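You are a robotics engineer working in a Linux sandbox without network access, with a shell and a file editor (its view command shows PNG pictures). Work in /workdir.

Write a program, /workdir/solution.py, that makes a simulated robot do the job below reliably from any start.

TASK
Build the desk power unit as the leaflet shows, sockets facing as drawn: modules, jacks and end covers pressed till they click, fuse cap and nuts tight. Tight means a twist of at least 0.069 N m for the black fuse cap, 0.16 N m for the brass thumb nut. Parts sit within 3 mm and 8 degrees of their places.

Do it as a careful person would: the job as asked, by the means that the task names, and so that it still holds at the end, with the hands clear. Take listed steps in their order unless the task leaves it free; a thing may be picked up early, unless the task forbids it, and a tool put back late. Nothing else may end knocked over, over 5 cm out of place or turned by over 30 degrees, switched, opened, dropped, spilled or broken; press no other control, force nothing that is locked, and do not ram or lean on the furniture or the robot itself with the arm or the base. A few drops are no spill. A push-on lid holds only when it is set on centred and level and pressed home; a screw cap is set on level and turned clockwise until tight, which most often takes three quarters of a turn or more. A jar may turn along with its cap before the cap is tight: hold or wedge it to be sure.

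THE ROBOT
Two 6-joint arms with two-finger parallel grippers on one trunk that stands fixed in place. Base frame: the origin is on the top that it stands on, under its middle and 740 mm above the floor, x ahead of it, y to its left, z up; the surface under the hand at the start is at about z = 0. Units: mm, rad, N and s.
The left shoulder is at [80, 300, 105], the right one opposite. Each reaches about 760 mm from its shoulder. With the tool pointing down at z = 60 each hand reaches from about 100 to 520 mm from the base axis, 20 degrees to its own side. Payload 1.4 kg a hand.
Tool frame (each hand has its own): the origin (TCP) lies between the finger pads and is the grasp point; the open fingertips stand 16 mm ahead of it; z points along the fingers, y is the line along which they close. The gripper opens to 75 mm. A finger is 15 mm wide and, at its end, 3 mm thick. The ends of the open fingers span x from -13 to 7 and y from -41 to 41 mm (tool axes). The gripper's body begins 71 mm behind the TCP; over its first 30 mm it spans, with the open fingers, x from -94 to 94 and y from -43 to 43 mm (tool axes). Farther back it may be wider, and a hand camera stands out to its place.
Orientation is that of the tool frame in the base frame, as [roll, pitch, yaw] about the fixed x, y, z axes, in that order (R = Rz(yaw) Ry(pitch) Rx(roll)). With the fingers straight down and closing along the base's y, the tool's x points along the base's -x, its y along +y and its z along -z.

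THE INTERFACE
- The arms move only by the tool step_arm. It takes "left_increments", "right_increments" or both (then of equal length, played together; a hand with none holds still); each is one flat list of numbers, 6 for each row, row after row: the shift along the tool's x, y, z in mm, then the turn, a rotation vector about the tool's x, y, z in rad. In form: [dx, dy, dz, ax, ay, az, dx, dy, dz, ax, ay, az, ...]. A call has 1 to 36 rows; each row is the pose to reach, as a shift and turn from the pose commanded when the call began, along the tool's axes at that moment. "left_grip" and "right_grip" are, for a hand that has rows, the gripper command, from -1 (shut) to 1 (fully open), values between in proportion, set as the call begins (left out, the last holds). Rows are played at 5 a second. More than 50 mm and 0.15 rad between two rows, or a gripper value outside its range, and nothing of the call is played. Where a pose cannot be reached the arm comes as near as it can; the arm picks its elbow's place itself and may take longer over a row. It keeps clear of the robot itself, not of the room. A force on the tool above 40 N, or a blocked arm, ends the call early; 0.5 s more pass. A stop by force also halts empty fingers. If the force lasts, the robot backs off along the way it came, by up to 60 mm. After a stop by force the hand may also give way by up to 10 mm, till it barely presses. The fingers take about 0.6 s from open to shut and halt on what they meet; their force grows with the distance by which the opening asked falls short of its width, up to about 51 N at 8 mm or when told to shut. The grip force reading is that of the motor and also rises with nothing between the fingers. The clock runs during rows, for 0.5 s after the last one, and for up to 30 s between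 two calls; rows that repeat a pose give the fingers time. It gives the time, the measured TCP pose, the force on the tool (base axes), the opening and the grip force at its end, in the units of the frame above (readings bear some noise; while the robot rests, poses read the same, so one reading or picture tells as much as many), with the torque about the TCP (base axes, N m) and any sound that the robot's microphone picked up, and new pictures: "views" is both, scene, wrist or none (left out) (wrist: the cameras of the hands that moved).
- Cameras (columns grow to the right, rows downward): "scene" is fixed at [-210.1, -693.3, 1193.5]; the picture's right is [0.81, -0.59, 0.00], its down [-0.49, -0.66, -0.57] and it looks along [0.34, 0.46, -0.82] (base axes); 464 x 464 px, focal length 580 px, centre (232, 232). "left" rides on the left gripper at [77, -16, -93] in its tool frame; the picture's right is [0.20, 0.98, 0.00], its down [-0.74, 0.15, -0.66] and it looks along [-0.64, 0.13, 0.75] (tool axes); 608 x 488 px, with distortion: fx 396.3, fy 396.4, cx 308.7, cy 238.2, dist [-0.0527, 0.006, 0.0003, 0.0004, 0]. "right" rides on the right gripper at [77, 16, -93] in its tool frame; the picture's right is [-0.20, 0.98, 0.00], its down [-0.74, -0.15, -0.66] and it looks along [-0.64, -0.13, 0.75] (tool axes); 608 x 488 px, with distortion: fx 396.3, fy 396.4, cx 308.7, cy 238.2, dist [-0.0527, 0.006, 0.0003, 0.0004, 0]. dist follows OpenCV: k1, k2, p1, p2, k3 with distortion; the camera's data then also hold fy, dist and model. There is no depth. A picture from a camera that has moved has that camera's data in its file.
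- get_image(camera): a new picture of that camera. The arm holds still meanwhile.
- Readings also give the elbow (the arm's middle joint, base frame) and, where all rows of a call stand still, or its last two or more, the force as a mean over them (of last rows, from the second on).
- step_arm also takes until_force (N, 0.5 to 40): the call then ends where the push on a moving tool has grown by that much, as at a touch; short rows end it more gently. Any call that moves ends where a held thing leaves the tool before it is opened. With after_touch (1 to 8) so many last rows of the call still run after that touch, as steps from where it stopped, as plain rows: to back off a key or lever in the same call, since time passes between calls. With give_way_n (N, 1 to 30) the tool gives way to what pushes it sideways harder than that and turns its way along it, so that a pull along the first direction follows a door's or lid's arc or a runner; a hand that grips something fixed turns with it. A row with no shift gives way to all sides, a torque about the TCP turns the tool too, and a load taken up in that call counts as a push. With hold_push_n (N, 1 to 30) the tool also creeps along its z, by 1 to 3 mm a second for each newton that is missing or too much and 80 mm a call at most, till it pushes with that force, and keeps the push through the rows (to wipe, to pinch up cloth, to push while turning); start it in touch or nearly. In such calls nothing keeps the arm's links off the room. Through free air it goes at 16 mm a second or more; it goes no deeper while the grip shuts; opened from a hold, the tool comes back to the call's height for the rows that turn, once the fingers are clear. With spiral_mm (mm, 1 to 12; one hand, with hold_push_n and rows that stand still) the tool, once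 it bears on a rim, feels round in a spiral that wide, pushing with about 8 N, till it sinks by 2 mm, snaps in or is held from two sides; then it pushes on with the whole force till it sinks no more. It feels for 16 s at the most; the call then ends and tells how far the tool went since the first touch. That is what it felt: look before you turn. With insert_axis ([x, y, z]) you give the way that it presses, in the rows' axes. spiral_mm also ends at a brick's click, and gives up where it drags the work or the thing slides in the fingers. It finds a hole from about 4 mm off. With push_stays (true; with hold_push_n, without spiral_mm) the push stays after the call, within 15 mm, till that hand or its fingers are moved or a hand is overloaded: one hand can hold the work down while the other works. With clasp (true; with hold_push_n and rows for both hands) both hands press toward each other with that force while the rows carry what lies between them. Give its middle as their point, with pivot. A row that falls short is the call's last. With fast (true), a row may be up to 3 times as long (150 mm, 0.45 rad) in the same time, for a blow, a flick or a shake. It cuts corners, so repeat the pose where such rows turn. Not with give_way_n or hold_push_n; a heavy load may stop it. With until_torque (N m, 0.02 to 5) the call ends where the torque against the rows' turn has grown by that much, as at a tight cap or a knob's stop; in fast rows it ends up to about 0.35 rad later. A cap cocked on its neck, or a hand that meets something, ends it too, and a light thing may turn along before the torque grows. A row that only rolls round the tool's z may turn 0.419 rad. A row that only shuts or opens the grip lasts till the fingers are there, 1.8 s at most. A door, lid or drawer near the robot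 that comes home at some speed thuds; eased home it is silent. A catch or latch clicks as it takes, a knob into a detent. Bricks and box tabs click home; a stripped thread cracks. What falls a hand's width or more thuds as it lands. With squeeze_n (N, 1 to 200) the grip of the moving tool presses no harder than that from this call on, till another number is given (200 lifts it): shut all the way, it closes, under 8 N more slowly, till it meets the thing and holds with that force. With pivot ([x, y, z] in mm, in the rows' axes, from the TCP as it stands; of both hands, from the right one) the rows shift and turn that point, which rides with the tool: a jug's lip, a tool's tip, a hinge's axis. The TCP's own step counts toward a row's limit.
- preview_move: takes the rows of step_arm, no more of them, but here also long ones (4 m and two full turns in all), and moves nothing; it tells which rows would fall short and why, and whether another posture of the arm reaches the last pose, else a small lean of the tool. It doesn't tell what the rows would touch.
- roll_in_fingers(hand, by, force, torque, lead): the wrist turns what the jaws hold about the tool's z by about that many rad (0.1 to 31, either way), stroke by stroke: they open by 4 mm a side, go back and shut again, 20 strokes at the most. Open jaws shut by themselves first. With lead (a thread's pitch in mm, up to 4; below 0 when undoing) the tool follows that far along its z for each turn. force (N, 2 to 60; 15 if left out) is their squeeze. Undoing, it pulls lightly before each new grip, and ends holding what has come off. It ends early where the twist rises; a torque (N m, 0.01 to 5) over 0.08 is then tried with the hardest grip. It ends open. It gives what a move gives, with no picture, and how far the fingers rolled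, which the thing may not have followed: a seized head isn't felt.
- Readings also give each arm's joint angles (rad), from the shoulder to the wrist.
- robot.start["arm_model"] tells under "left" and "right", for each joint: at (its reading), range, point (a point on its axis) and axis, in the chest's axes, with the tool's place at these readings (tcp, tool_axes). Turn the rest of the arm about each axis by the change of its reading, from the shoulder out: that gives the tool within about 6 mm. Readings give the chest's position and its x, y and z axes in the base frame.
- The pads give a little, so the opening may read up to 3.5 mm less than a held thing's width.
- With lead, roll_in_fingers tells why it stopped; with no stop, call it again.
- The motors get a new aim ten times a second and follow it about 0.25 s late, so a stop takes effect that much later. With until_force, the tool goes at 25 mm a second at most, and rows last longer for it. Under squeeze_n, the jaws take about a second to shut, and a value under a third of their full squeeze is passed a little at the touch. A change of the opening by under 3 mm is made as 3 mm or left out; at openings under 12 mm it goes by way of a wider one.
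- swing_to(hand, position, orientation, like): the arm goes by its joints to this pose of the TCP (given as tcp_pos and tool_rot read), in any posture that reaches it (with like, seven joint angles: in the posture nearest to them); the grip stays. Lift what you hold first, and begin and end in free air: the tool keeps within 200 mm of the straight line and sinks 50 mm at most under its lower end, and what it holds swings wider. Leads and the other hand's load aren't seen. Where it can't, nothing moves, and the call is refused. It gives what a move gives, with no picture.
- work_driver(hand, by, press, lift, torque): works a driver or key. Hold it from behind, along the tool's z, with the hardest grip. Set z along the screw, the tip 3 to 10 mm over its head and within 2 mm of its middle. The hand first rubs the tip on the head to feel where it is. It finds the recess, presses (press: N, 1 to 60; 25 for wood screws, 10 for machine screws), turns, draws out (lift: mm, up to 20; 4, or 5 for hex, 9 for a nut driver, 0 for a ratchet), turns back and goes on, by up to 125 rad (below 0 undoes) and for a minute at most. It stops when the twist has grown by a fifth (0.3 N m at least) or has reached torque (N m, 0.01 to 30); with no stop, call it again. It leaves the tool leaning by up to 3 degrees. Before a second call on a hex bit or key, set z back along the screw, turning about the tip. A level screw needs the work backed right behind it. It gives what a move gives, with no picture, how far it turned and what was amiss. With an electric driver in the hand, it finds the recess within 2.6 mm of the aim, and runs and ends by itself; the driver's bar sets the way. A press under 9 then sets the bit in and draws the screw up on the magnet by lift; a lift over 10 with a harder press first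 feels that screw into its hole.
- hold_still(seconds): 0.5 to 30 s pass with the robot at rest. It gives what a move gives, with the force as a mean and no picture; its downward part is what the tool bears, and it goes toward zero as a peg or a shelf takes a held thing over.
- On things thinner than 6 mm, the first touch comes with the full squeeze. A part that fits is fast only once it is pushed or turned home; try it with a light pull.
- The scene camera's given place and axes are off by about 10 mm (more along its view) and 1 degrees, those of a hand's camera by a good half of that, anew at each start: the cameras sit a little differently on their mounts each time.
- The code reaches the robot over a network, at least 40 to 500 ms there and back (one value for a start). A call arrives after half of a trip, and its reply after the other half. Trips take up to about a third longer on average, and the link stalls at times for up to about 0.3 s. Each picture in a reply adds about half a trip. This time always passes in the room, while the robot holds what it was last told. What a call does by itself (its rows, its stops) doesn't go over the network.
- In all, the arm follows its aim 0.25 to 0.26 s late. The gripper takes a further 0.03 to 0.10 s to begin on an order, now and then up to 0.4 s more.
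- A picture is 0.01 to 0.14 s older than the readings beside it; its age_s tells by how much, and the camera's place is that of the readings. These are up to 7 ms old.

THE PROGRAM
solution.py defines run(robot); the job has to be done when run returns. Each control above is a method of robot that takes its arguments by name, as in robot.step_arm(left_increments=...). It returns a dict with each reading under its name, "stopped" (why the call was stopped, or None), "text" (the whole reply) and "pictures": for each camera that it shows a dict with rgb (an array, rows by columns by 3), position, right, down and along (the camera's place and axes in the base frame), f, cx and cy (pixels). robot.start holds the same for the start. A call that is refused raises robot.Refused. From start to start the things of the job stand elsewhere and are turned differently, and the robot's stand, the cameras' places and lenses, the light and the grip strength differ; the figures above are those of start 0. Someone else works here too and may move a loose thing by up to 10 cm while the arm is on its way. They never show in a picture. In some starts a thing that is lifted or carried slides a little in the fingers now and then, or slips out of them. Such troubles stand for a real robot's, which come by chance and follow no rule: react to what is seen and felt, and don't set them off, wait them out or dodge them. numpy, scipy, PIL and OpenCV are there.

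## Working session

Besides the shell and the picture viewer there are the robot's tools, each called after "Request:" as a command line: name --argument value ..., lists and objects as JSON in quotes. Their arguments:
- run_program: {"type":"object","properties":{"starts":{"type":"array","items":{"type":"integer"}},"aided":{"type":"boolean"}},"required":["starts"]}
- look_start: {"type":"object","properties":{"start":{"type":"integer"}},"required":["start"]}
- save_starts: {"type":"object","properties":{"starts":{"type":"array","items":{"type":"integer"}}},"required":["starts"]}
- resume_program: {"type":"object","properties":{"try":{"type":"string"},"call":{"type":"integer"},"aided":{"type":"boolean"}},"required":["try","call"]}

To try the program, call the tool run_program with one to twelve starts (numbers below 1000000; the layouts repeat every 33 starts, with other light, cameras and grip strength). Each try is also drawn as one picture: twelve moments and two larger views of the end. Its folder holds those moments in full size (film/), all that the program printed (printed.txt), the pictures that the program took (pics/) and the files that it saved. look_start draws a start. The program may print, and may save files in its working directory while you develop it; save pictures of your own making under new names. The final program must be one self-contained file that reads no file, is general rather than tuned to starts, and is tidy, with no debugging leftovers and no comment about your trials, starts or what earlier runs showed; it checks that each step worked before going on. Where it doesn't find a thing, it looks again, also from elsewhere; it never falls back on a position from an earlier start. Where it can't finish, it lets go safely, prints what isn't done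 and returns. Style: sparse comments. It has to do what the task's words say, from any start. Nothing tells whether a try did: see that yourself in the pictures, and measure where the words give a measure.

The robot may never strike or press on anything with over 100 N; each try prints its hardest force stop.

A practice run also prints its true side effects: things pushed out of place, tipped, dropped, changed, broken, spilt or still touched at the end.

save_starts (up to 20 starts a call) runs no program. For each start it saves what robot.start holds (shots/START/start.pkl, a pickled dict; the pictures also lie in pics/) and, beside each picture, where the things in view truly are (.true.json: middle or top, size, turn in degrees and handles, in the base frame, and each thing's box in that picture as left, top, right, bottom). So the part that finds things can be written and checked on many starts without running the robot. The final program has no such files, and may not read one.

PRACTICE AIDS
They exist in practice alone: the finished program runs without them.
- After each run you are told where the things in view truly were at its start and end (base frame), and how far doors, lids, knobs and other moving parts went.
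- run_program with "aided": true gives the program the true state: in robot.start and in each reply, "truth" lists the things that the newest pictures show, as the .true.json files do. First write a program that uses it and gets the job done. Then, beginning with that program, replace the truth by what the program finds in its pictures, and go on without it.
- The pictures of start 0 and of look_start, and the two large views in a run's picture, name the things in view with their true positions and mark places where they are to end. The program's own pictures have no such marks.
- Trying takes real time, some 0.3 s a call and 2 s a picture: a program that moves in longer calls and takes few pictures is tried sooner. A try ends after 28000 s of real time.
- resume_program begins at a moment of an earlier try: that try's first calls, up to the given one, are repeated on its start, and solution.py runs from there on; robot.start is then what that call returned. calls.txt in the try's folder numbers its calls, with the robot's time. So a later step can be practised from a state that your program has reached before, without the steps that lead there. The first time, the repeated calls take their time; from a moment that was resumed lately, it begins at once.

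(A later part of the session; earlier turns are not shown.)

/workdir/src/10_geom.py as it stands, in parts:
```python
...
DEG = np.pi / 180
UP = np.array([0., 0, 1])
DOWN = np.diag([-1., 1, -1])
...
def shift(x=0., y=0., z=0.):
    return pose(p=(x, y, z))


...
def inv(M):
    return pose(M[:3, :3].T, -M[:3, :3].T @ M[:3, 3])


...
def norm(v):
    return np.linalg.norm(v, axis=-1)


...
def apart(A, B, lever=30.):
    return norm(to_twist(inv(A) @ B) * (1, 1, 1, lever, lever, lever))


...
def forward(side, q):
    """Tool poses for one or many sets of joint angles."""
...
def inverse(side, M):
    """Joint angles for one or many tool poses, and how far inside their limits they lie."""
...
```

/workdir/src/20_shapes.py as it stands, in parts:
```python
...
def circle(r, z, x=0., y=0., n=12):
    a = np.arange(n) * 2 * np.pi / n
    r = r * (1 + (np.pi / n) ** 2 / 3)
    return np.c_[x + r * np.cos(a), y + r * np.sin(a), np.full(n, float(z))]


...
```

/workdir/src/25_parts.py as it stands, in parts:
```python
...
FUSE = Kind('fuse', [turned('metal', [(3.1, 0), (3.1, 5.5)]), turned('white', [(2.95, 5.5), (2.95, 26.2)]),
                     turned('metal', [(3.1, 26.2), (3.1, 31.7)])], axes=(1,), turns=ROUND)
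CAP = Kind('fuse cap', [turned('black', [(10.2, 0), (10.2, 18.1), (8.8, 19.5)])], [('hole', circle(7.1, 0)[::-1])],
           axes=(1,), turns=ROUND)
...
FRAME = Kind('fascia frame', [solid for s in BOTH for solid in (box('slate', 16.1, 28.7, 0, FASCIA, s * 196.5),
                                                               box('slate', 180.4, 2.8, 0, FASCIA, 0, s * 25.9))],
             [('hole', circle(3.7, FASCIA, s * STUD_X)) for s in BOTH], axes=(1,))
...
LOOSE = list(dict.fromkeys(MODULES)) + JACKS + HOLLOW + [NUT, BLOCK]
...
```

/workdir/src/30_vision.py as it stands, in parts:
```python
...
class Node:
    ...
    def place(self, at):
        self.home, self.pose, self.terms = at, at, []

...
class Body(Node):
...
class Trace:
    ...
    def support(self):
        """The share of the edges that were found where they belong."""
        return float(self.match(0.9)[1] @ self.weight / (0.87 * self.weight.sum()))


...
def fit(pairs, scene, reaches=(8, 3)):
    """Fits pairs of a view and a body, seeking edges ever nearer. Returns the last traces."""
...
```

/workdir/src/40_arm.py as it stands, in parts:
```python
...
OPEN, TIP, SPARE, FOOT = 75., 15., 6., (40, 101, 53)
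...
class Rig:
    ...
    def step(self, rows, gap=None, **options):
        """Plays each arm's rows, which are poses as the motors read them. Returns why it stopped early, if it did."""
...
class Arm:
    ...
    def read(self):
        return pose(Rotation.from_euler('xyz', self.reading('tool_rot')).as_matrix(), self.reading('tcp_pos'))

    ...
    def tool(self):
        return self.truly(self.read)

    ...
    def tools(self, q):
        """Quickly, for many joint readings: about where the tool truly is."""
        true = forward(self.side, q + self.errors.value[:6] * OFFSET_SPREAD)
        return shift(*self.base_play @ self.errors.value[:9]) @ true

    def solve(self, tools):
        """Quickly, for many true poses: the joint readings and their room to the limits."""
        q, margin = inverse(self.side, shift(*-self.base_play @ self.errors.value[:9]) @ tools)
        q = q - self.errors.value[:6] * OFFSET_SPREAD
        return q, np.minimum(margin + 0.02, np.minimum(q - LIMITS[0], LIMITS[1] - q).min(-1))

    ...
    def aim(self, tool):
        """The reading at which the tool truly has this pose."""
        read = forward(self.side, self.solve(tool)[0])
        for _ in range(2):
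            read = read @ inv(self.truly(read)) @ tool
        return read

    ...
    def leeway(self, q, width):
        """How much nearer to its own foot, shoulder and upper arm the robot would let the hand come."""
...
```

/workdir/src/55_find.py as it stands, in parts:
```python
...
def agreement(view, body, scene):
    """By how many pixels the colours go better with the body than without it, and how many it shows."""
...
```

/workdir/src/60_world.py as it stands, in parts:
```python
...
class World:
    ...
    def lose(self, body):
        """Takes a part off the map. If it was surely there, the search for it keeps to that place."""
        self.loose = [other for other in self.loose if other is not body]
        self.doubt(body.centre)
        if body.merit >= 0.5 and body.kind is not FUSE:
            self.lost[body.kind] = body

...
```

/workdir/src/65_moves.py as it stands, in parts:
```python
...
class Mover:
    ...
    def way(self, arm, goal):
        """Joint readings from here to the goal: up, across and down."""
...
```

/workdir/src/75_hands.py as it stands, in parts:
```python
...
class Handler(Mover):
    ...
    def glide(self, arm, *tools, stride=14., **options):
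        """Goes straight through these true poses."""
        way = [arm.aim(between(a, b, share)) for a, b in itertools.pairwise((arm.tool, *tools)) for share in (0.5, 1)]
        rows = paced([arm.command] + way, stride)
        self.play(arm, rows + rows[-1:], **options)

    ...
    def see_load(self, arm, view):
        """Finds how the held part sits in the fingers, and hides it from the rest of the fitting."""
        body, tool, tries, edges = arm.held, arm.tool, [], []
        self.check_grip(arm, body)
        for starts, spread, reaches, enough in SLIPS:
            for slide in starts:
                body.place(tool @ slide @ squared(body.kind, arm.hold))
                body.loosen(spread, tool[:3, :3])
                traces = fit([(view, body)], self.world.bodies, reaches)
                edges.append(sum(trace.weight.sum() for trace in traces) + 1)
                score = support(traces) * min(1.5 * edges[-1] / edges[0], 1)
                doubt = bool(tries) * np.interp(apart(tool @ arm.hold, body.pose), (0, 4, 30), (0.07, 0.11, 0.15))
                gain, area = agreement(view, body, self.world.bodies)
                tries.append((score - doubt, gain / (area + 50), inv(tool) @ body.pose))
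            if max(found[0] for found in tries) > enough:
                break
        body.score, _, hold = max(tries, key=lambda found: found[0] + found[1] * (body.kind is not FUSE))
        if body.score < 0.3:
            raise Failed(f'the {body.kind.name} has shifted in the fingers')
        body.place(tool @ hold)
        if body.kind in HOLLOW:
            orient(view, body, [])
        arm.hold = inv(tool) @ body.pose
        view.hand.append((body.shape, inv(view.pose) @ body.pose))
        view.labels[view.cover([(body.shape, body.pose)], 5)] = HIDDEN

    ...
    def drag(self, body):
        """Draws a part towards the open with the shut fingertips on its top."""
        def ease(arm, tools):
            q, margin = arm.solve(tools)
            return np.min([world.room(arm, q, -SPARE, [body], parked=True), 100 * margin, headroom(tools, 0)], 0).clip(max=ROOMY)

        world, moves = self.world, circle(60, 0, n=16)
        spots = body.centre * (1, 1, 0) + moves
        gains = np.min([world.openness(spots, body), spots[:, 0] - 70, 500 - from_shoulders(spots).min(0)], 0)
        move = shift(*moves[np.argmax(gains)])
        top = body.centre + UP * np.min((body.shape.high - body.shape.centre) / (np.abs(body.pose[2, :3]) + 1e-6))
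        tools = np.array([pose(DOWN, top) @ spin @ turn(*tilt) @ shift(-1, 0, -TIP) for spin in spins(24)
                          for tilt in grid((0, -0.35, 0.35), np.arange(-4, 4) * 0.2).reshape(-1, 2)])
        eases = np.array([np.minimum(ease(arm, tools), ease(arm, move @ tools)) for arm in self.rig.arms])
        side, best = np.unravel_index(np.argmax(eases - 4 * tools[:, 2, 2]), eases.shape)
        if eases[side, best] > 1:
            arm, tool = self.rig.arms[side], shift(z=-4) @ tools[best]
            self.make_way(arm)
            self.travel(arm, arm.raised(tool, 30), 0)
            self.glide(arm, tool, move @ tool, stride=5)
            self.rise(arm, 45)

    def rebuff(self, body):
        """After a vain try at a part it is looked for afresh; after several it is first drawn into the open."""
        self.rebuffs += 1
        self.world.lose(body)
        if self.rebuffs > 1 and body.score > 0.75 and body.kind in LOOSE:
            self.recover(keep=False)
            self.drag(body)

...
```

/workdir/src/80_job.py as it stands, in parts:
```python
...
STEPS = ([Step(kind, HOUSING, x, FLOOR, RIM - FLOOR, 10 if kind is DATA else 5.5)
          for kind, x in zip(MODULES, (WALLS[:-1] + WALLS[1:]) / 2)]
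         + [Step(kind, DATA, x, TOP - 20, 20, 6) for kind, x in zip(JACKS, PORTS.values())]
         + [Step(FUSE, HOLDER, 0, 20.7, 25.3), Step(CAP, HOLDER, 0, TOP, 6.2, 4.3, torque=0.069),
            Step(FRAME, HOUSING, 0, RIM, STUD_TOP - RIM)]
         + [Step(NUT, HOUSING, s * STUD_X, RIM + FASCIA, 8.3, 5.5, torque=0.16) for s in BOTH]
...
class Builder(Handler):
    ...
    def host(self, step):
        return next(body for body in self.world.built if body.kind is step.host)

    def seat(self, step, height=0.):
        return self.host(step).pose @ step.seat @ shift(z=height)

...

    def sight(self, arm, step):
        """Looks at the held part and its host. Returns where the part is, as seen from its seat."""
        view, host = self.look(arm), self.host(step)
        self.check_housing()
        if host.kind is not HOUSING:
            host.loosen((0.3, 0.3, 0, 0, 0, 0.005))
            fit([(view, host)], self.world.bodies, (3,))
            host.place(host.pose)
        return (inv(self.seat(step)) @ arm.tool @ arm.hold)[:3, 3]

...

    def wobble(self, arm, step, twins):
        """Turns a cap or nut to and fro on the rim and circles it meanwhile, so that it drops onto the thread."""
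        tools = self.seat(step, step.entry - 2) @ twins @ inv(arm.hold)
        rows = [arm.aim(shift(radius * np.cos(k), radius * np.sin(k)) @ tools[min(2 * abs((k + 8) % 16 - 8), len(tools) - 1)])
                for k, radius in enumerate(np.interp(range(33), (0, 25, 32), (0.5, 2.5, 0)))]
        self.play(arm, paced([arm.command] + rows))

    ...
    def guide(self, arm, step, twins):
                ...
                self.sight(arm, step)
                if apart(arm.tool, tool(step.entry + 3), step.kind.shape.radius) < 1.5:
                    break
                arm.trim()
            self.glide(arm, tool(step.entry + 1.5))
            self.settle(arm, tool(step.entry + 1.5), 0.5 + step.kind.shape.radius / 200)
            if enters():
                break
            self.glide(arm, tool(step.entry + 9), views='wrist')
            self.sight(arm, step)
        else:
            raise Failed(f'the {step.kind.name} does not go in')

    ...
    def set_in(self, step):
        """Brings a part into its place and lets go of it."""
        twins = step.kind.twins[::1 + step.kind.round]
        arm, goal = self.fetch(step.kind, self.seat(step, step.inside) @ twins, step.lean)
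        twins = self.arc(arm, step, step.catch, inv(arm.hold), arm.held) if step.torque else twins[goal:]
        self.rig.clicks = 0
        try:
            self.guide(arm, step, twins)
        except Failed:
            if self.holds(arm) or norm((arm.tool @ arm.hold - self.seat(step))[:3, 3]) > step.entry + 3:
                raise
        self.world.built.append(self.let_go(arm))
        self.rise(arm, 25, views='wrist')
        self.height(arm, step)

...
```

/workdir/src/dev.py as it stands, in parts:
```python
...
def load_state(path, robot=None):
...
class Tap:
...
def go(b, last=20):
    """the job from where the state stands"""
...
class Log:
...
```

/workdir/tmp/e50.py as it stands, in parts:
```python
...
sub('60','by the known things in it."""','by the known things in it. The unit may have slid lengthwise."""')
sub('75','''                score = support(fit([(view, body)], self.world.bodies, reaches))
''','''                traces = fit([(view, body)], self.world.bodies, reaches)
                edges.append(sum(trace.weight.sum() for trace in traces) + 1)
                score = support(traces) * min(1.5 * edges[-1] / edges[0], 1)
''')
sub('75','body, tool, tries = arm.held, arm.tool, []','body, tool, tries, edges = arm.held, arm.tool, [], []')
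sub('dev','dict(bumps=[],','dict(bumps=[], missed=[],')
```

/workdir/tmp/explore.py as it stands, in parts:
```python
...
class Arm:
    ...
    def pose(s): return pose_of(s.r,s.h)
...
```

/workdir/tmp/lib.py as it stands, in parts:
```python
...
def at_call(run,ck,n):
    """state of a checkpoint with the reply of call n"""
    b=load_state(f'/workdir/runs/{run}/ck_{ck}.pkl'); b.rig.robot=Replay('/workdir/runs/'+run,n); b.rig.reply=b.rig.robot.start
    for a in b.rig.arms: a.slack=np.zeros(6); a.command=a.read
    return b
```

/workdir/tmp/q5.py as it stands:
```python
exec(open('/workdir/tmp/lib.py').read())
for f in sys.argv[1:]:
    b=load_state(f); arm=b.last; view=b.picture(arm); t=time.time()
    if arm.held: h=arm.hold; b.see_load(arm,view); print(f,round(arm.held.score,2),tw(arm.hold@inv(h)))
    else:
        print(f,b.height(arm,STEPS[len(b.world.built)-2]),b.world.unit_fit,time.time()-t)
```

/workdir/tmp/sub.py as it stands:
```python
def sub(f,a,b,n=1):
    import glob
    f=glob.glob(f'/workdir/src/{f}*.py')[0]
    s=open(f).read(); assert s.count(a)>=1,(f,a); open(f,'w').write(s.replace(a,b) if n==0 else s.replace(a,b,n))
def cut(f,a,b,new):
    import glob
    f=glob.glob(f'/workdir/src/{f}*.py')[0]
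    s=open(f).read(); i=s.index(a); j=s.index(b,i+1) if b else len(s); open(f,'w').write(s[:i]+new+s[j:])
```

View /workdir/tmp/m.png

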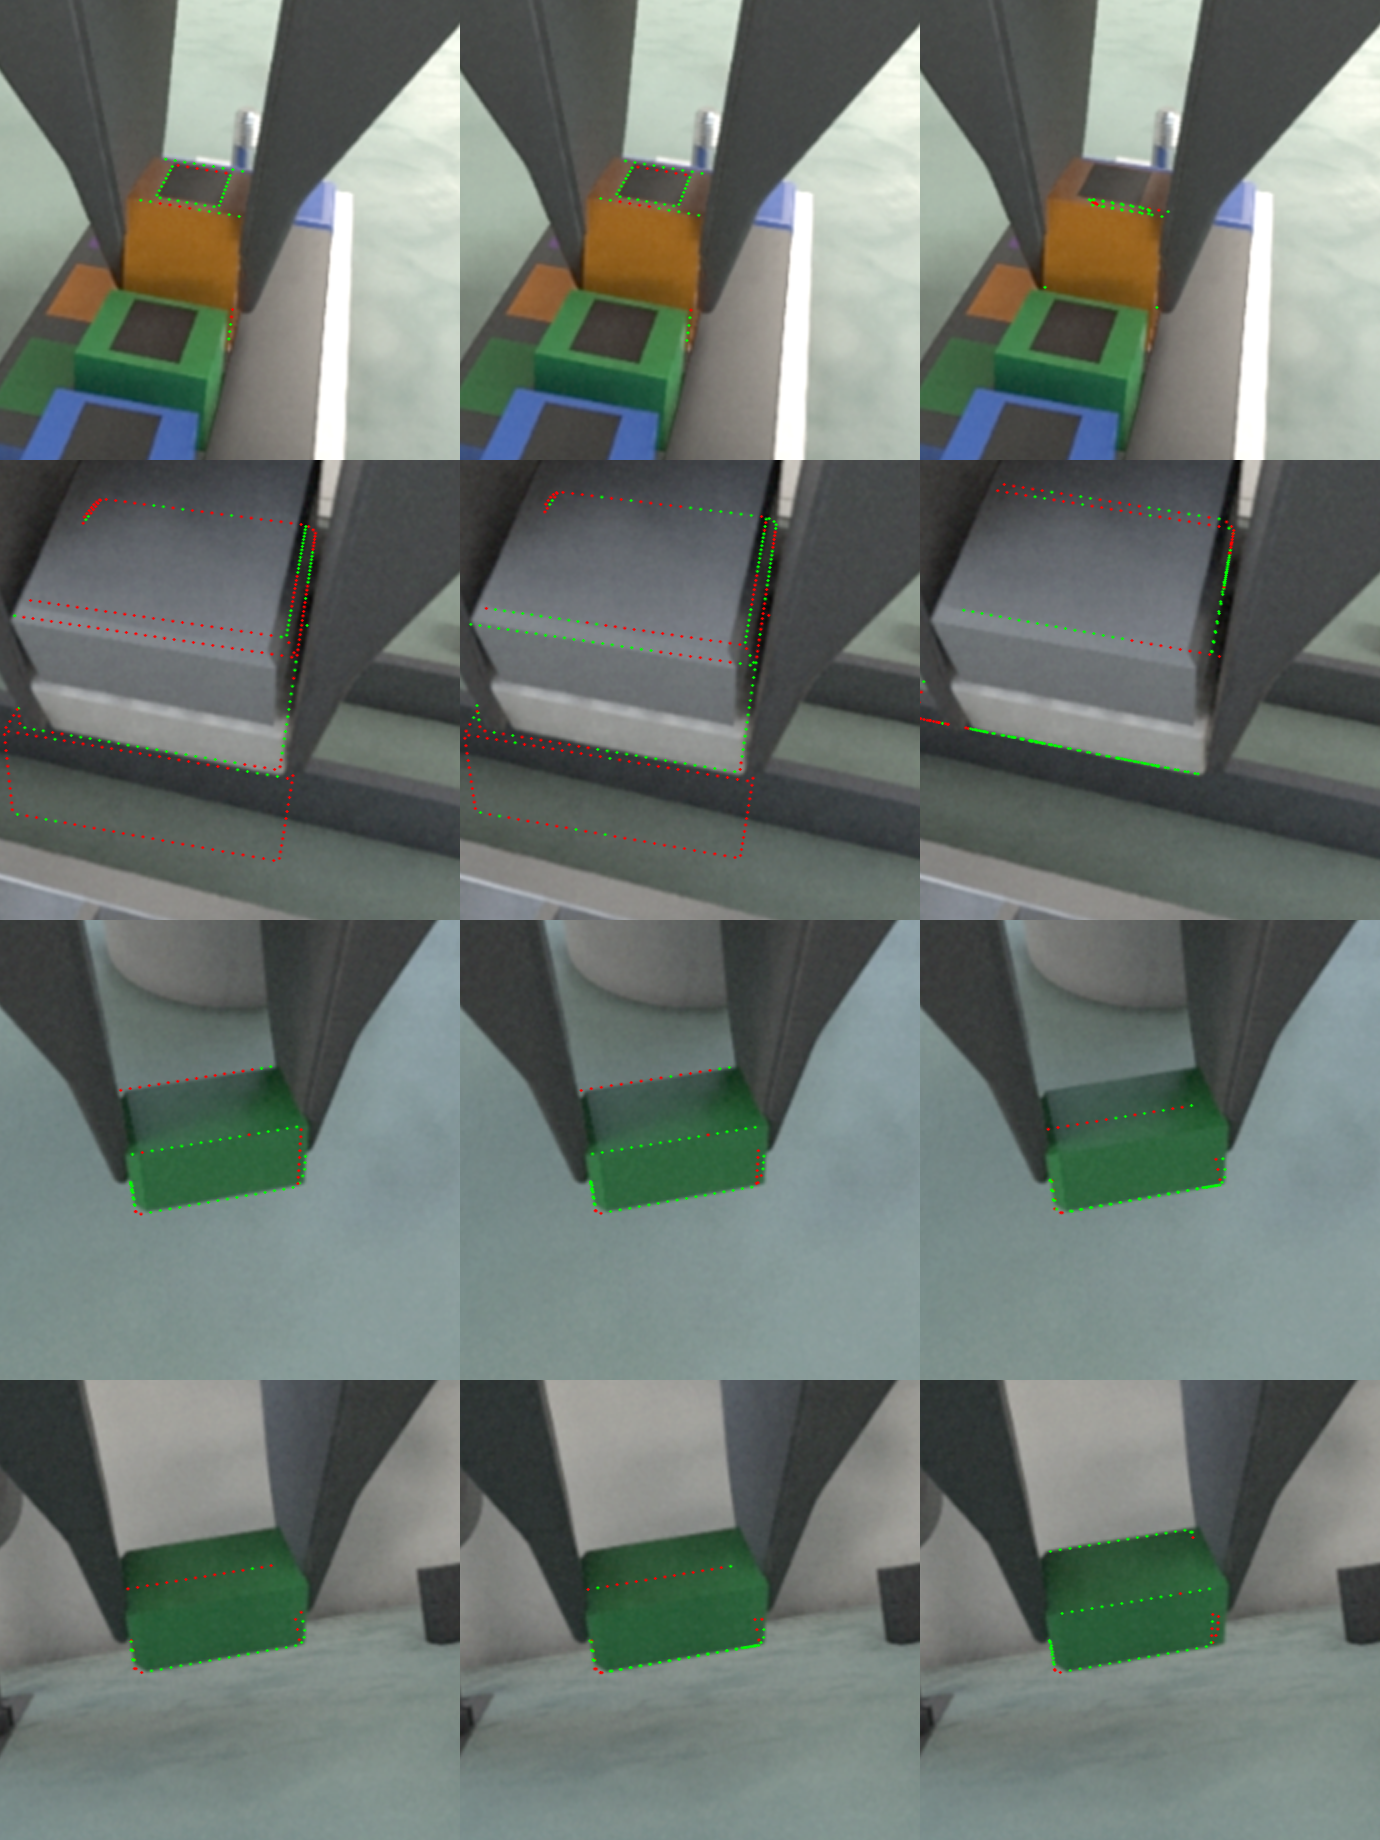

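```bash
cd /workdir/tmp; cat > e51.py <<'E'
from sub import *
cut('75','                traces = fit([(view, body)], self.world.bodies, reaches)','            if max(found','''                score = support(fit([(view, body)], self.world.bodies, reaches))
                doubt = bool(tries) * np.interp(apart(tool @ arm.hold, body.pose), (0, 4, 30), (0.07, 0.11, 0.15))
                gain, area = agreement(view, body, self.world.bodies)
                areas.append(area + 50)
                tries.append((score - doubt, gain / max(areas[0], areas[-1]), inv(tool) @ body.pose))
''')
sub('75','tries, edges =','tries, areas =')
sub('80','''    def sight(self, arm, step):
        """Looks at the held part and its host. Returns where the part is, as seen from its seat."""
''','''    def sight(self, arm, step):
        """Looks at the held part and its host."""
''')
cut('80','        return (inv(self.seat(step)) @ arm.tool @ arm.hold)[:3, 3]','    def wobble','''
    def offset(self, arm, step):
        """The pose of the held part, as seen from its seat."""
        return inv(self.seat(step)) @ arm.tool @ arm.hold

    def has_entered(self, arm, step):
        self.sight(arm, step)
        at = self.offset(arm, step)
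        return at[2, 3] < step.sunk and norm(at[:2, 3]) < step.play and at[2, 2] > np.cos(20 * DEG)

''')
sub('80','''            self.glide(arm, tool(step.entry + 9), views='wrist')
''','''            depth = max(step.entry - self.offset(arm, step)[2, 3], 0)
            self.glide(arm, shift(z=depth) @ arm.tool, tool(step.entry + 9), views='wrist')
''')
sub('80','norm((arm.tool @ arm.hold - self.seat(step))[:3, 3]) > step.entry + 3','norm(self.offset(arm, step)[:3, 3]) > step.entry + 3')
E
python3 e51.py; python3 q5.py rp_049_start5/at_437.pkl rp_049_start22/at_*; cd ..; grep -hE " sight " runs/04[0-9]_start*/trace.txt | tr -d '[]' | awk '{t=sqrt($7*$7+$8*$8); if (t>8) print}' | head -20; sed -n '/^FUSE\|^NUT\|^CAP/p;/^class Kind/,/^[A-Z]/p' src/25_parts.py
```

```text
  437 sight -2.9 -0.3  4.2 tilt 32.1 -0.2
class Kind:
    """A sort of thing, drawn upright about the middle of its foot: x along the housing, y away from the robot.

    `grip` is the height above which the pads may hold it, `axes` are the lines along which they may close and
    `turns` tells how often it looks the same in one turn about z.
    """

    def __init__(self, name, solids, marks=(), count=1, grip=0., axes=(), turns=2):
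        self.name, self.shape, self.count = name, Shape(solids, marks), count
        self.grip, self.axes, self.round = grip, axes, turns == ROUND
        self.twins = spins(turns)
        sides = [(1, 0, 0), (0, 1, 0), (-1, 0, 0), (0, -1, 0)][:max(4 // turns, 1)]
        self.rests = [shift(*-self.shape.centre * (1, 1, 0))] + [self.rest(down) for down in sides + [(0, 0, 1)] if axes]

    def rest(self, down):
        """The pose, centred over the origin, in which it lies on the face that looks this way."""
        centre, faces = self.shape.centre, ConvexHull(self.shape.points).equations
        normal = faces[np.argmin(faces[:, :3] @ down / (faces @ np.r_[centre, 1])), :3] * (np.abs(down) + UP > 0)
        R = Rotation.align_vectors([-UP], [unit(normal)])[0].as_matrix()
        return pose(R, np.r_[-(R @ centre)[:2], -(self.shape.points @ R[2]).min()])


def module(name, colour, half, solids=(), marks=(), foot=None, axes=(0, 1, 2), **more):
    solids = [box(foot or colour, half - 1.45, 20.3, 0, 22.1, chamfer=1.8), box(colour, half, 22.35, 22.1, TOP), *solids]
    return Kind(name, solids, marks, grip=22., axes=axes, **more)


ROUND, TOP, BOTH = 24, 39.9, (-1, 1)
FUSE = Kind('fuse', [turned('metal', [(3.1, 0), (3.1, 5.5)]), turned('white', [(2.95, 5.5), (2.95, 26.2)]),
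CAP = Kind('fuse cap', [turned('black', [(10.2, 0), (10.2, 18.1), (8.8, 19.5)])], [('hole', circle(7.1, 0)[::-1])],
NUT = Kind('thumb nut', [turned('brass', [(7, 0), (7, 3.8)]), turned('brass', [(12.2, 3.8), (12.2, 13.9)])],Traceback (most recent call last):
  File "/workdir/tmp/q5.py", line 4, in <module>
    if arm.held: h=arm.hold; b.see_load(arm,view); print(f,round(arm.held.score,2),tw(arm.hold@inv(h)))
                             ~~~~~~~~~~^^^^^^^^^^
  File "/workdir/src/dev.py", line 104, in g
    try: pre.send(r)
         ~~~~~~~~^^^
  File "/workdir/src/dev.py", line 123, in _load
    print(f'  {_n(arm)} load gap {arm.gap - self.width:.1f} sup {arm.held.score:.2f} moved', d)
               ~~^^^^^
  File "/workdir/src/dev.py", line 108, in _n
    def _n(arm): return arm.rig.robot.n
                        ^^^^^^^^^^^^^^^
AttributeError: 'NoneType' object has no attribute 'n'
```

```bash
cd /workdir/tmp; QUIET=1 python3 q5.py rp_049_start5/at_437.pkl rp_049_start22/at_*; cat > q6.py <<'E'
os_=__import__('os'); os_.environ['QUIET']='1'
exec(open('/workdir/tmp/lib.py').read())
b=at_call('049_start9',472,493); arm=b.rig.arms[0]; step=STEPS[14]
body=Body(CAP,b.seat(step,1.6)); b.world.loose=[x for x in b.world.loose if x.kind is not CAP]; b.world.built.append(body); b.width=20.4
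grasp=pose(DOWN, (body.shape.high[2] - 8.5 + TIP) * UP) @ shift(1)
for a in b.rig.arms:
    try:
        arc=b.arc(a,step,1.6,grasp,body); T=b.seat(step,1.6)@arc@grasp; q=a.solve(T)[0]; print(a.side,len(arc),q[[0,-1],5],a.leeway(q,32).round()[::3], a.leeway(a.solve(shift(z=5)@T)[0],32).round()[::3])
    except Failed as e: print(e)
arc=b.arc(arm,step,1.6,grasp,body); start=shift(z=14)@b.seat(step,1.6)@arc[0]@grasp
t=time.time(); w=b.way(arm,inverse('left',arm.aim(start))[0]); print(time.time()-t); print(np.c_[w,arm.leeway(w,33),forward('left',w)[:,:3,3]].round(1)[::2])
E
python3 q6.py
```

```text
rp_049_start5/at_437.pkl 0.71 [ 0.16  0.13  0.1  -0.11  0.12  0.09]
rp_049_start22/at_130.pkl 0.59 [-8.76  0.44  1.05 -1.81 41.79  0.65]
rp_049_start22/at_376.pkl 0.69 [-0.17 -0.56 -0.04  0.02 -0.02  0.02]
rp_049_start22/at_377.pkl 0.64 [ 13.23   0.24  -3.33  -0.08 -37.55   0.06]
left 33 [ 1.88 -0.06] [ 1. 14. 21. 24. 23. 25. 30. 38. 33. 19.  5.] [ 4. 16. 23. 25. 24. 27. 32. 38. 35. 21.  6.]
the right hand cannot turn the fuse cap
1.2460463047027588
[[ -0.7  -0.5   2.3   1.4   0.   -1.5  38.  194.1 242.3  97.8]
 [ -0.7  -0.5   2.3   1.4   0.   -1.5  39.  194.1 242.3 100.6]
 [ -0.7  -0.5   2.3   1.4   0.   -1.5  39.5 194.1 242.3 102. ]
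 [ -0.7  -0.5   2.2   1.4   0.1  -1.3  47.9 194.9 249.8 119.6]
 [ -0.7  -0.5   2.2   1.4   0.1  -1.   51.  193.6 255.3 136.5]
 [ -0.7  -0.5   2.1   1.5   0.2  -0.7  51.9 191.1 258.5 152.5]
 [ -0.7  -0.5   2.1   1.5   0.2  -0.5  50.  188.2 259.5 167.4]
 [ -0.8  -0.5   2.    1.5   0.3  -0.4  39.6 186.8 259.3 174.5]
 [ -0.7  -0.5   2.    1.5   0.3  -0.2  25.6 181.1 261.6 172.5]
 [ -0.7  -0.5   2.    1.5   0.3  -0.1  16.9 175.9 262.9 170.4]
 [ -0.7  -0.6   2.    1.5   0.3   0.1  15.6 171.4 263.1 168.5]
 [ -0.6  -0.6   2.1   1.5   0.3   0.2  21.8 167.9 262.5 166.6]
 [ -0.6  -0.6   2.1   1.5   0.3   0.3  27.  166.5 262.  165.7]
 [ -0.5  -0.6   2.1   1.5   0.2   0.6  32.9 159.9 254.2 148.2]
 [ -0.4  -0.6   2.2   1.5   0.2   1.   22.2 160.2 246.2 132.9]
 [ -0.3  -0.6   2.3   1.5   0.1   1.3  27.5 166.5 241.5 119. ]
 [ -0.2  -0.6   2.3   1.4   0.1   1.7  22.6 176.2 242.6 105.4]
 [ -0.1  -0.6   2.3   1.4   0.    1.9  13.5 181.4 245.9  98.6]
 [ -0.1  -0.6   2.4   1.4   0.    1.9   9.4 181.5 245.8  89.6]]
```

```bash
cd /workdir; sed -n '/^FRAME/,/^[A-Z]* = /p' src/25_parts.py | cut -c1-170; grep -n "RIM.*=\|FASCIA.*=" src/25_parts.py | head; python3 - <<'E'
import cv2,numpy as np
ims=[cv2.imread(f'runs/049_start{s}/film.png')[600:] for s in (2,12)]
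cv2.imwrite('tmp/m.png',np.vstack(ims))
E
sed -n '/^#### STEP 15 /,$p' runs/049_start2/trace.txt | grep -vE "travel|look" | cut -c1-170 | head -60
```

```text
FRAME = Kind('fascia frame', [solid for s in BOTH for solid in (box('slate', 16.1, 28.7, 0, FASCIA, s * 196.5),
                                                               box('slate', 180.4, 2.8, 0, FASCIA, 0, s * 25.9))],
             [('hole', circle(3.7, FASCIA, s * STUD_X)) for s in BOTH], axes=(1,))
BLOCK = Kind('wooden block', [box('wood', 20, 20, 0, 15.4)], turns=4)
36:FLOOR, RIM, FASCIA, STUD_X, STUD_TOP, TONGUE_X, TONGUE_TOP = 6., 27.9, 17., 197.9, 53.2, 222.5, 22.2
63:             [('hole', circle(3.7, FASCIA, s * STUD_X)) for s in BOTH], axes=(1,))
#### STEP 15 fascia frame
 take fascia frame at [367.  41.   8.] up 1.0 left tilt 0 w 57 cost 0.1 via []
  576 inspect fascia frame True [-0.01 -0.    0.    0.    0.    0.  ] fascia frame 1.27
  577 glide [366.3  42.1  19.9] miss [-0.5  0.8  0.4] [0.1 0.2 0.2] F [0.2, 0.3, 1.3]
  578 wait (5, 0) {'squeeze_n': 30} moved [ 0.4 -0.1 -0.7] gap 57.8 30.5 F [-1.8, 2.1, 0.8]
  579 glide [367.3  42.1  61.9] miss [ 0.7  0.1 -2.4] [-0.1 -0.1  0. ] F [-0.7, -0.6, -2.4]
  579 load gap 0.4 sup 0.83 moved [-0.    0.28  0.09 -0.11 -0.21  0.21]
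== checkpoint 580 before drop t=1738.8 cpu=438 mem=327
leant: forced drop at [350.  40.  86.] 2 5
  582 wait (5, 0) {} moved [-0.1  0.4  1.1] gap 0.0 0.1 F [-0.4, -0.2, -0.2]
trying again: the held thing left the tool
  585 PROBE 62s
  587 PROBE 85s
  589 PROBE 62s
  591 PROBE 63s
trying again: no hand can bring the fascia frame to its place
  597 PROBE 62s
  599 PROBE 58s
  601 PROBE 69s FOUND fascia frame [346.  41.  10.] [-0.01  0.01  1.  ] 1.17
trying again: no hand can bring the fascia frame to its place
 take fascia frame at [350.  40.   8.] up 1.0 left tilt 18 w 57 cost 8.3 via []
  608 inspect fascia frame True [ 0.   -0.01  0.    0.    0.   -0.  ] fascia frame 1.15
  609 glide [352.5  60.6  33.2] miss [-0.6 -5.7 10.1] [-2.7  0.5  0.3] F [1.3, 4.6, 15.7]
trying again: the left hand does not get down to the fascia frame
  611 glide [353.6  60.2 103.1] miss [ 0.6  0.5 -1.9] [-0.1  0.  -0. ] F [0.3, -0.7, -1.6]
trying again: no hand can bring the fascia frame to its place
trying again: no hand can bring the fascia frame to its place
trying again: no hand can bring the fascia frame to its place
trying again: no hand can bring the fascia frame to its place
trying again: no hand can bring the fascia frame to its place
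trying again: no hand can bring the fascia frame to its place
 take fascia frame at [349.  33.   8.] up 1.0 left tilt 15 w 57 cost 10.5 via []
  642 inspect fascia frame True [ 0.04 -0.02  0.    0.    0.   -0.01] fascia frame 1.15
   [643] stopped in row 7 (left hand): the force on the tool changed by as much as was asked; the commanded pose now lies on the row's line, as far along as the tool got
trying again: stopped in row 7 (left hand): the force on the tool changed by as much as was asked; the commanded pose now lies on the row's line, as far along as the tool
  645 glide [352.9  52.6 100.9] miss [-0.6 -0.2 -2.4] [ 0.4  0.3 -0.2] F [-0.3, 1.1, -1.9]
 take fascia frame at [348.  27.   8.] up 1.0 left tilt 15 w 57 cost 13.0 via []
  650 inspect fascia frame True [ 0.07 -0.    0.    0.    0.   -0.  ] fascia frame 1.17
  651 glide [352.   48.6  33.4] miss [ 1.  -3.1 10.1] [-2.   0.1  0.3] F [1.7, 5.9, 15.8]
GIVING UP the left hand does not get down to the fascia frame
  653 glide [352.2  47.8 103.2] miss [-0.1 -0.1 -1.8] [ 0.2  0.1 -0. ] F [-0.1, 0.6, -2.1]
END built 15 t=2221.3
```

View /workdir/tmp/m.png

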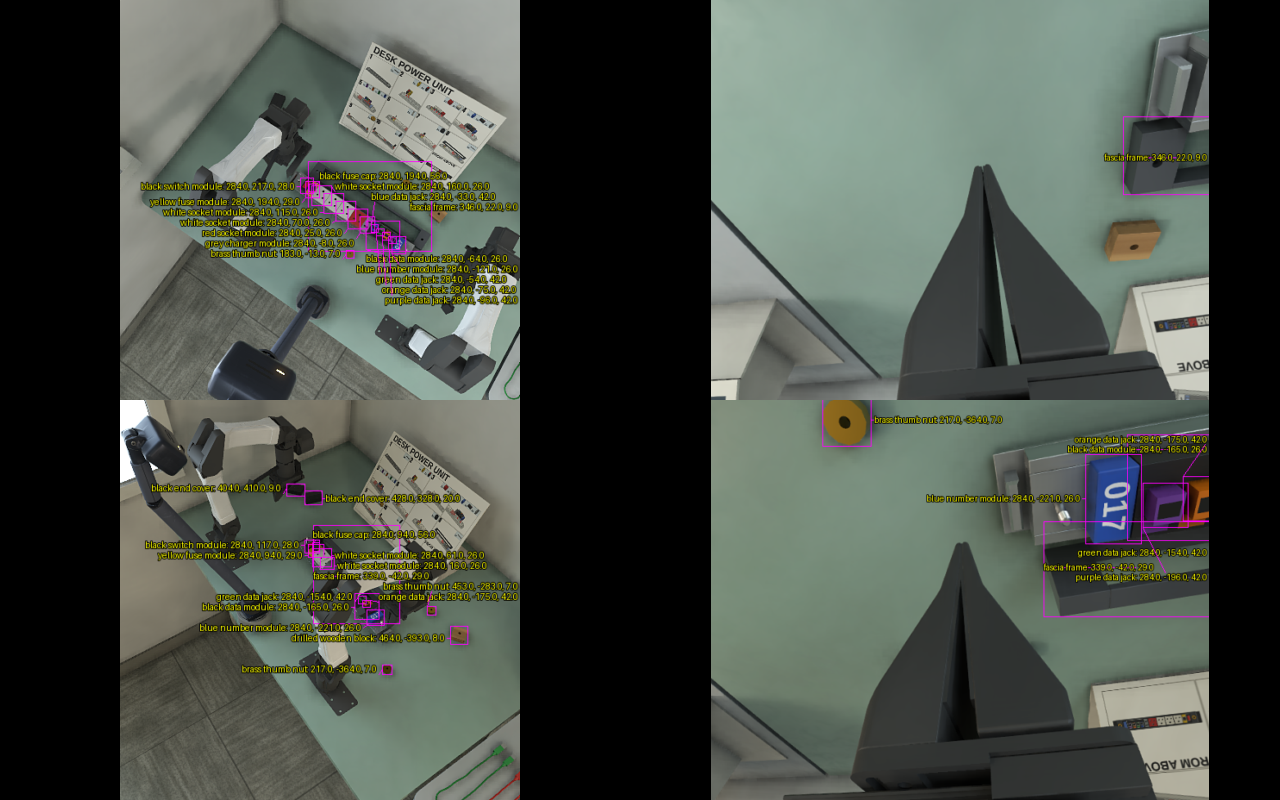

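```bash
cd /workdir; cat src/x8.py; sed -n '/def openness/,/def room/p;/def lose/,/^    def [a-z]/p' src/60_world.py; tail -n 2 runs/049_start2/calls.txt runs/049_start12/calls.txt; grep "before drop" runs/049_start12/trace.txt | tail -1
```

```text
def run(robot):
    with Log():
        go(resume(robot), int(open('/workdir/tmp/last.txt').read()))
    def lose(self, body):
        """Takes a part off the map. If it was surely there, the search for it keeps to that place."""
        self.loose = [other for other in self.loose if other is not body]
        self.doubt(body.centre)
        if body.merit >= 0.5 and body.kind is not FUSE:
            self.lost[body.kind] = body

    def interest(self):
    def openness(self, spots, body):
        """How much room a part would have round it at each of these spots."""
        others = [b for b in self.bodies if b is not body] + [self.stand]
        return np.minimum(self.distance(spots + 3 * UP, others, 300), 0.6 * at_cells(self.inside, spots)) - body.shape.radius

    def room(self, arm, q, width, ignore=(), parked=False):
==> runs/049_start2/calls.txt <==
653 2218.1 s step_arm
654 2221.3 s step_arm

==> runs/049_start12/calls.txt <==
864 3478.6 s step_arm
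865 3482.2 s step_arm
== checkpoint 629 before drop t=1827.5 cpu=294 mem=306
```

```bash
cd /workdir/tmp; cat > e52.py <<'E'
from sub import *
sub('75','"""Draws a part towards the open with the shut fingertips on its top."""','"""Draws a part towards the open with the shut fingertips on its top, or the frame with them in its window."""')
sub('75','world, moves = self.world, circle(60, 0, n=16)\n        spots = body.centre * (1, 1, 0) + moves\n',
 'world, (length, depth) = self.world, (45, 8) if body.kind is FRAME else (60, 4)\n        moves = circle(length, 0, n=16)\n        spots = body.centre * (1, 1, 0) + moves\n')
sub('75','shift(z=-4) @ tools[best]','shift(z=-depth) @ tools[best]')
sub('75','body.score > 0.75 and body.kind in LOOSE:','body.score > 0.75 and body.kind is not FUSE:')
E
python3 e52.py; cd ..; cat > src/x16.py <<'E'


def run(robot):
    with Log():
        s, ck, n = (2, 580, 654) if robot.start['time_s'] < 3000 else (12, 629, 865)
        b = load_state(f'/workdir/runs/049_start{s}/ck_{ck}.pkl'); b.rig.robot = Tap(robot, n); b.rig.reply = robot.start
        for a in b.rig.arms:
            a.command, a.slack = a.read, np.zeros(6)
            if a.held:
                a.held.place(shift(-60, 0, 60) @ b.world.built[0].pose @ shift(y=60) @ shift(y=40)); a.held.place(shift(20, 0, 70) @ b.world.built[0].pose)
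                b.world.lose(a.held); a.held = None
        go(b, 18)
E
./mk x16; echo ok
```

```text
ok
```

Request:
resume_program --try "049_start2" --call 654

```text
start 2: the program ran to its end; ended at 3966 s after 294 calls; force stops 0; side effects: none; picture: runs/050_start2/film.png
truly, at the start (base frame, mm): cartridge fuse middle [444.0, -178.0, 21.0], turned -97.0 degrees; fascia frame middle [368.0, 42.0, 9.0], turned -91.0 degrees; black switch module middle [568.0, 368.0, 11.0], turned -107.0 degrees; yellow fuse module middle [154.0, 289.0, 23.0], turned -70.0 degrees; white socket module middle [184.0, 432.0, 20.0], turned -93.0 degrees; white socket module middle [392.0, 343.0, 20.0], turned -93.0 degrees; white socket module middle [337.0, 410.0, 20.0], turned -111.0 degrees; red socket module middle [474.0, 222.0, 20.0], turned -64.0 degrees; grey charger module middle [413.0, 581.0, 11.0], turned 148.0 degrees; black data module middle [618.0, -379.0, 20.0], turned 155.0 degrees; blue number module middle [376.0, -267.0, 11.0], turned -87.0 degrees; green data jack middle [284.0, -293.0, 7.0], turned 112.0 degrees; orange data jack middle [518.0, -207.0, 7.0], turned 38.0 degrees; purple data jack middle [354.0, -423.0, 7.0], turned 96.0 degrees; black fuse cap middle [444.0, -343.0, 10.0], turned -98.0 degrees; brass thumb nut middle [183.0, -13.0, 7.0], turned 130.0 degrees
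truly, at the end (base frame, mm): fascia frame middle [284.0, 48.0, 37.0], turned -90.0 degrees; black switch module middle [284.0, 217.0, 28.0], turned 90.0 degrees; yellow fuse module middle [284.0, 194.0, 29.0], turned -91.0 degrees; white socket module middle [284.0, 71.0, 26.0], turned -91.0 degrees; white socket module middle [284.0, 161.0, 26.0], turned -91.0 degrees; white socket module middle [284.0, 116.0, 26.0], turned -91.0 degrees; red socket module middle [284.0, 26.0, 26.0], turned -89.0 degrees; grey charger module middle [284.0, -8.0, 26.0], turned 90.0 degrees; black data module middle [284.0, -64.0, 26.0], turned -90.0 degrees; blue number module middle [284.0, -121.0, 26.0], turned -90.0 degrees; blue data jack middle [284.0, -33.0, 42.0], turned -90.0 degrees; green data jack middle [284.0, -54.0, 42.0], turned -89.0 degrees; orange data jack middle [284.0, -75.0, 42.0], turned -91.0 degrees; purple data jack middle [284.0, -96.0, 42.0], turned -90.0 degrees; black fuse cap middle [284.0, 194.0, 56.0], turned -23.0 degrees; brass thumb nut middle [283.0, -149.0, 52.0], turned -162.0 degrees
```

```bash
cd /workdir; ls runs | tail -3; grep -vE "travel|look|load" runs/050_start2/trace.txt | cut -c1-170 | head -70
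```

```text
049_start5
049_start9
050_start2
#### STEP 15 fascia frame
  656 PROBE 42s
  658 PROBE 47s
  660 PROBE 40s
  662 PROBE 41s
trying again: no hand can bring the fascia frame to its place
  667 PROBE 29s
  669 PROBE 34s
  671 PROBE 33s
  673 PROBE 42s
trying again: the fascia frame lies too awkwardly to be taken
  681 PROBE 34s
  684 PROBE 33s
  686 PROBE 37s
  688 PROBE 29s
trying again: no hand can bring the fascia frame to its place
  695 PROBE 32s
  697 PROBE 35s
  699 PROBE 39s
  701 PROBE 37s
trying again: no hand can bring the fascia frame to its place
  706 PROBE 27s
  709 PROBE 37s
  712 PROBE 38s
  714 PROBE 44s
trying again: no hand can bring the fascia frame to its place
  720 PROBE 37s
  722 PROBE 37s
  724 PROBE 37s
  726 PROBE 40s
trying again: no hand can bring the fascia frame to its place
  733 PROBE 45s
  735 PROBE 37s FOUND fascia frame [345.  21.   8.] [0. 0. 1.] 1.13
 DRAG fascia frame [345.  21.   8.]
  738 glide [388.   21.7  25.8] miss [-3.3  0.7  1.9] [ 0.   0.8 -0.1] F [-4.1, 2.6, 1.1]
  739 glide [388.2  21.2  70.8] miss [ 0.2 -0.5 -0.1] [-0.1 -0.1  0. ] F [1.3, -0.8, -0.6]
trying again: no hand can bring the fascia frame to its place
  741 glide [388.3  20.8  98.6] miss [ 0.1 -0.2 -0.8] [ 0.2 -0.1 -0. ] F [-1.0, 1.3, -0.9]
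 take fascia frame at [371.  21.   8.] up 1.0 left tilt 0 w 57 cost 0.1 via []
  746 inspect fascia frame False [0. 0. 0. 0. 0. 0.] end cover 1.31
 take fascia frame at [372.  22.   8.] up 1.0 right tilt -8 w 57 cost 0.2 via []
  751 inspect fascia frame False [0. 0. 0. 0. 0. 0.] end cover 1.31
 take fascia frame at [374.  22.   8.] up 1.0 left tilt -8 w 57 cost 1.0 via []
  756 inspect fascia frame True [ 0.03  0.01  0.    0.    0.   -0.  ] fascia frame 1.34
  757 glide [375.7  23.4  20.9] miss [-0.2  0.4  1.4] [ 0.   0.2 -0.2] F [0.4, -0.1, 0.3]
  758 glide [375.5  22.8  19.2] miss [-0.4 -0.2 -0.3] [ 0.1  0.2 -0.2] F [-1.8, 1.1, 0.2]
  759 wait (5, 0) {'squeeze_n': 30} moved [ 0.8  0.2 -0.8] gap 57.8 29.9 F [-3.2, 2.1, 0.0]
  760 glide [376.3  23.   60.6] miss [ 0.  -0.  -2.7] [ 0.   0.1 -0. ] F [-0.7, -0.4, -2.0]
  761 sight [ 0.4 -0.8 38.2] tilt [-0.1  0.5]
  762 glide [282.2  49.   75.3] miss [-0.1 -0.1  0.4] [-0.3  0.1  0.1] F [2.1, -1.0, -0.8]
  762 sight [ 0.2 -0.4 28.7] tilt [-0.2  0.2]
  763 glide [282.7  48.6  74.3] miss [ 0.2 -0.3  0.8] [-0.3  0.2  0. ] F [2.8, -2.5, -1.0]
  764 glide [283.   48.9  73.9] miss [ 0.5 -0.   0.4] [ 0.1 -0.2  0.3] F [0.4, -1.8, -0.2]
  765 glide [282.9  48.9  73.8] miss [ 0.4 -0.   0.3] [ 0.1 -0.2  0.3] F [-0.3, 1.0, -0.7]
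  766 glide [282.5  49.2  68.6] miss [0.  0.2 1.1] [ 0.1 -0.2  0.3] F [0.5, 0.6, 0.1]
  767 glide [282.3  49.2  64.9] miss [-0.1  0.3  0.9] [ 0.1 -0.2  0.2] F [0.1, 0.0, 0.1]
  768 wait () {'views': 'wrist'} moved [0. 0. 0.] gap 57.8 29.9 F [-0.1, -0.4, -0.4]
  768 sight [-0.9 -0.4 19.4] tilt [ 0.2 -0.6]
  769 glide [282.7  49.6  47.8] miss [0.2 0.7 1.1] [ 0.  -0.2  0.2] F [-0.1, -0.8, 1.7]
  771 glide [283.1  49.9  71.8] miss [-0.  -0.  -0.9] [ 0.1  0.1 -0. ] F [0.4, -0.4, -0.7]
  771 HEIGHT fascia frame 0.8 sup 0.89 slack [-0.3 -1.  -0.3 -0.1  0.4  0.2] unit 0.94 [282.8  47.7 -90. ]
== checkpoint 771 step 15 t=3401.3 cpu=975 mem=303
#### STEP 16 thumb nut
 take thumb nut at [475. -40.   7.] up 1.0 left tilt 7 w 25 cost 1.3 via []
  772 inspect thumb nut True [ 0.   -0.    0.    0.    0.   -0.02] thumb nut 1.14
  773 glide [473.5 -39.7  22. ] miss [0.2 1.2 0.1] [ 0.1 -0.   0.1] F [2.2, -3.7, -0.1]
  774 glide [473.1 -40.7  21.4] miss [-0.2  0.2 -0.5] [ 0.1 -0.   0.1] F [3.0, -1.6, 0.8]
  775 wait (5, 0) {'squeeze_n': 30} moved [-0.2  0.1  1.3] gap 24.0 28.5 F [-1.8, 3.0, 0.5]
  776 glide [472.1 -40.5  66.9] miss [-0.8  0.1 -0.7] [-0.1  0.2 -0.1] F [8.4, -8.9, 1.9]
  778 sight [ 0.  -1.5 24.7] tilt [ 0.5 -0.9]
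```

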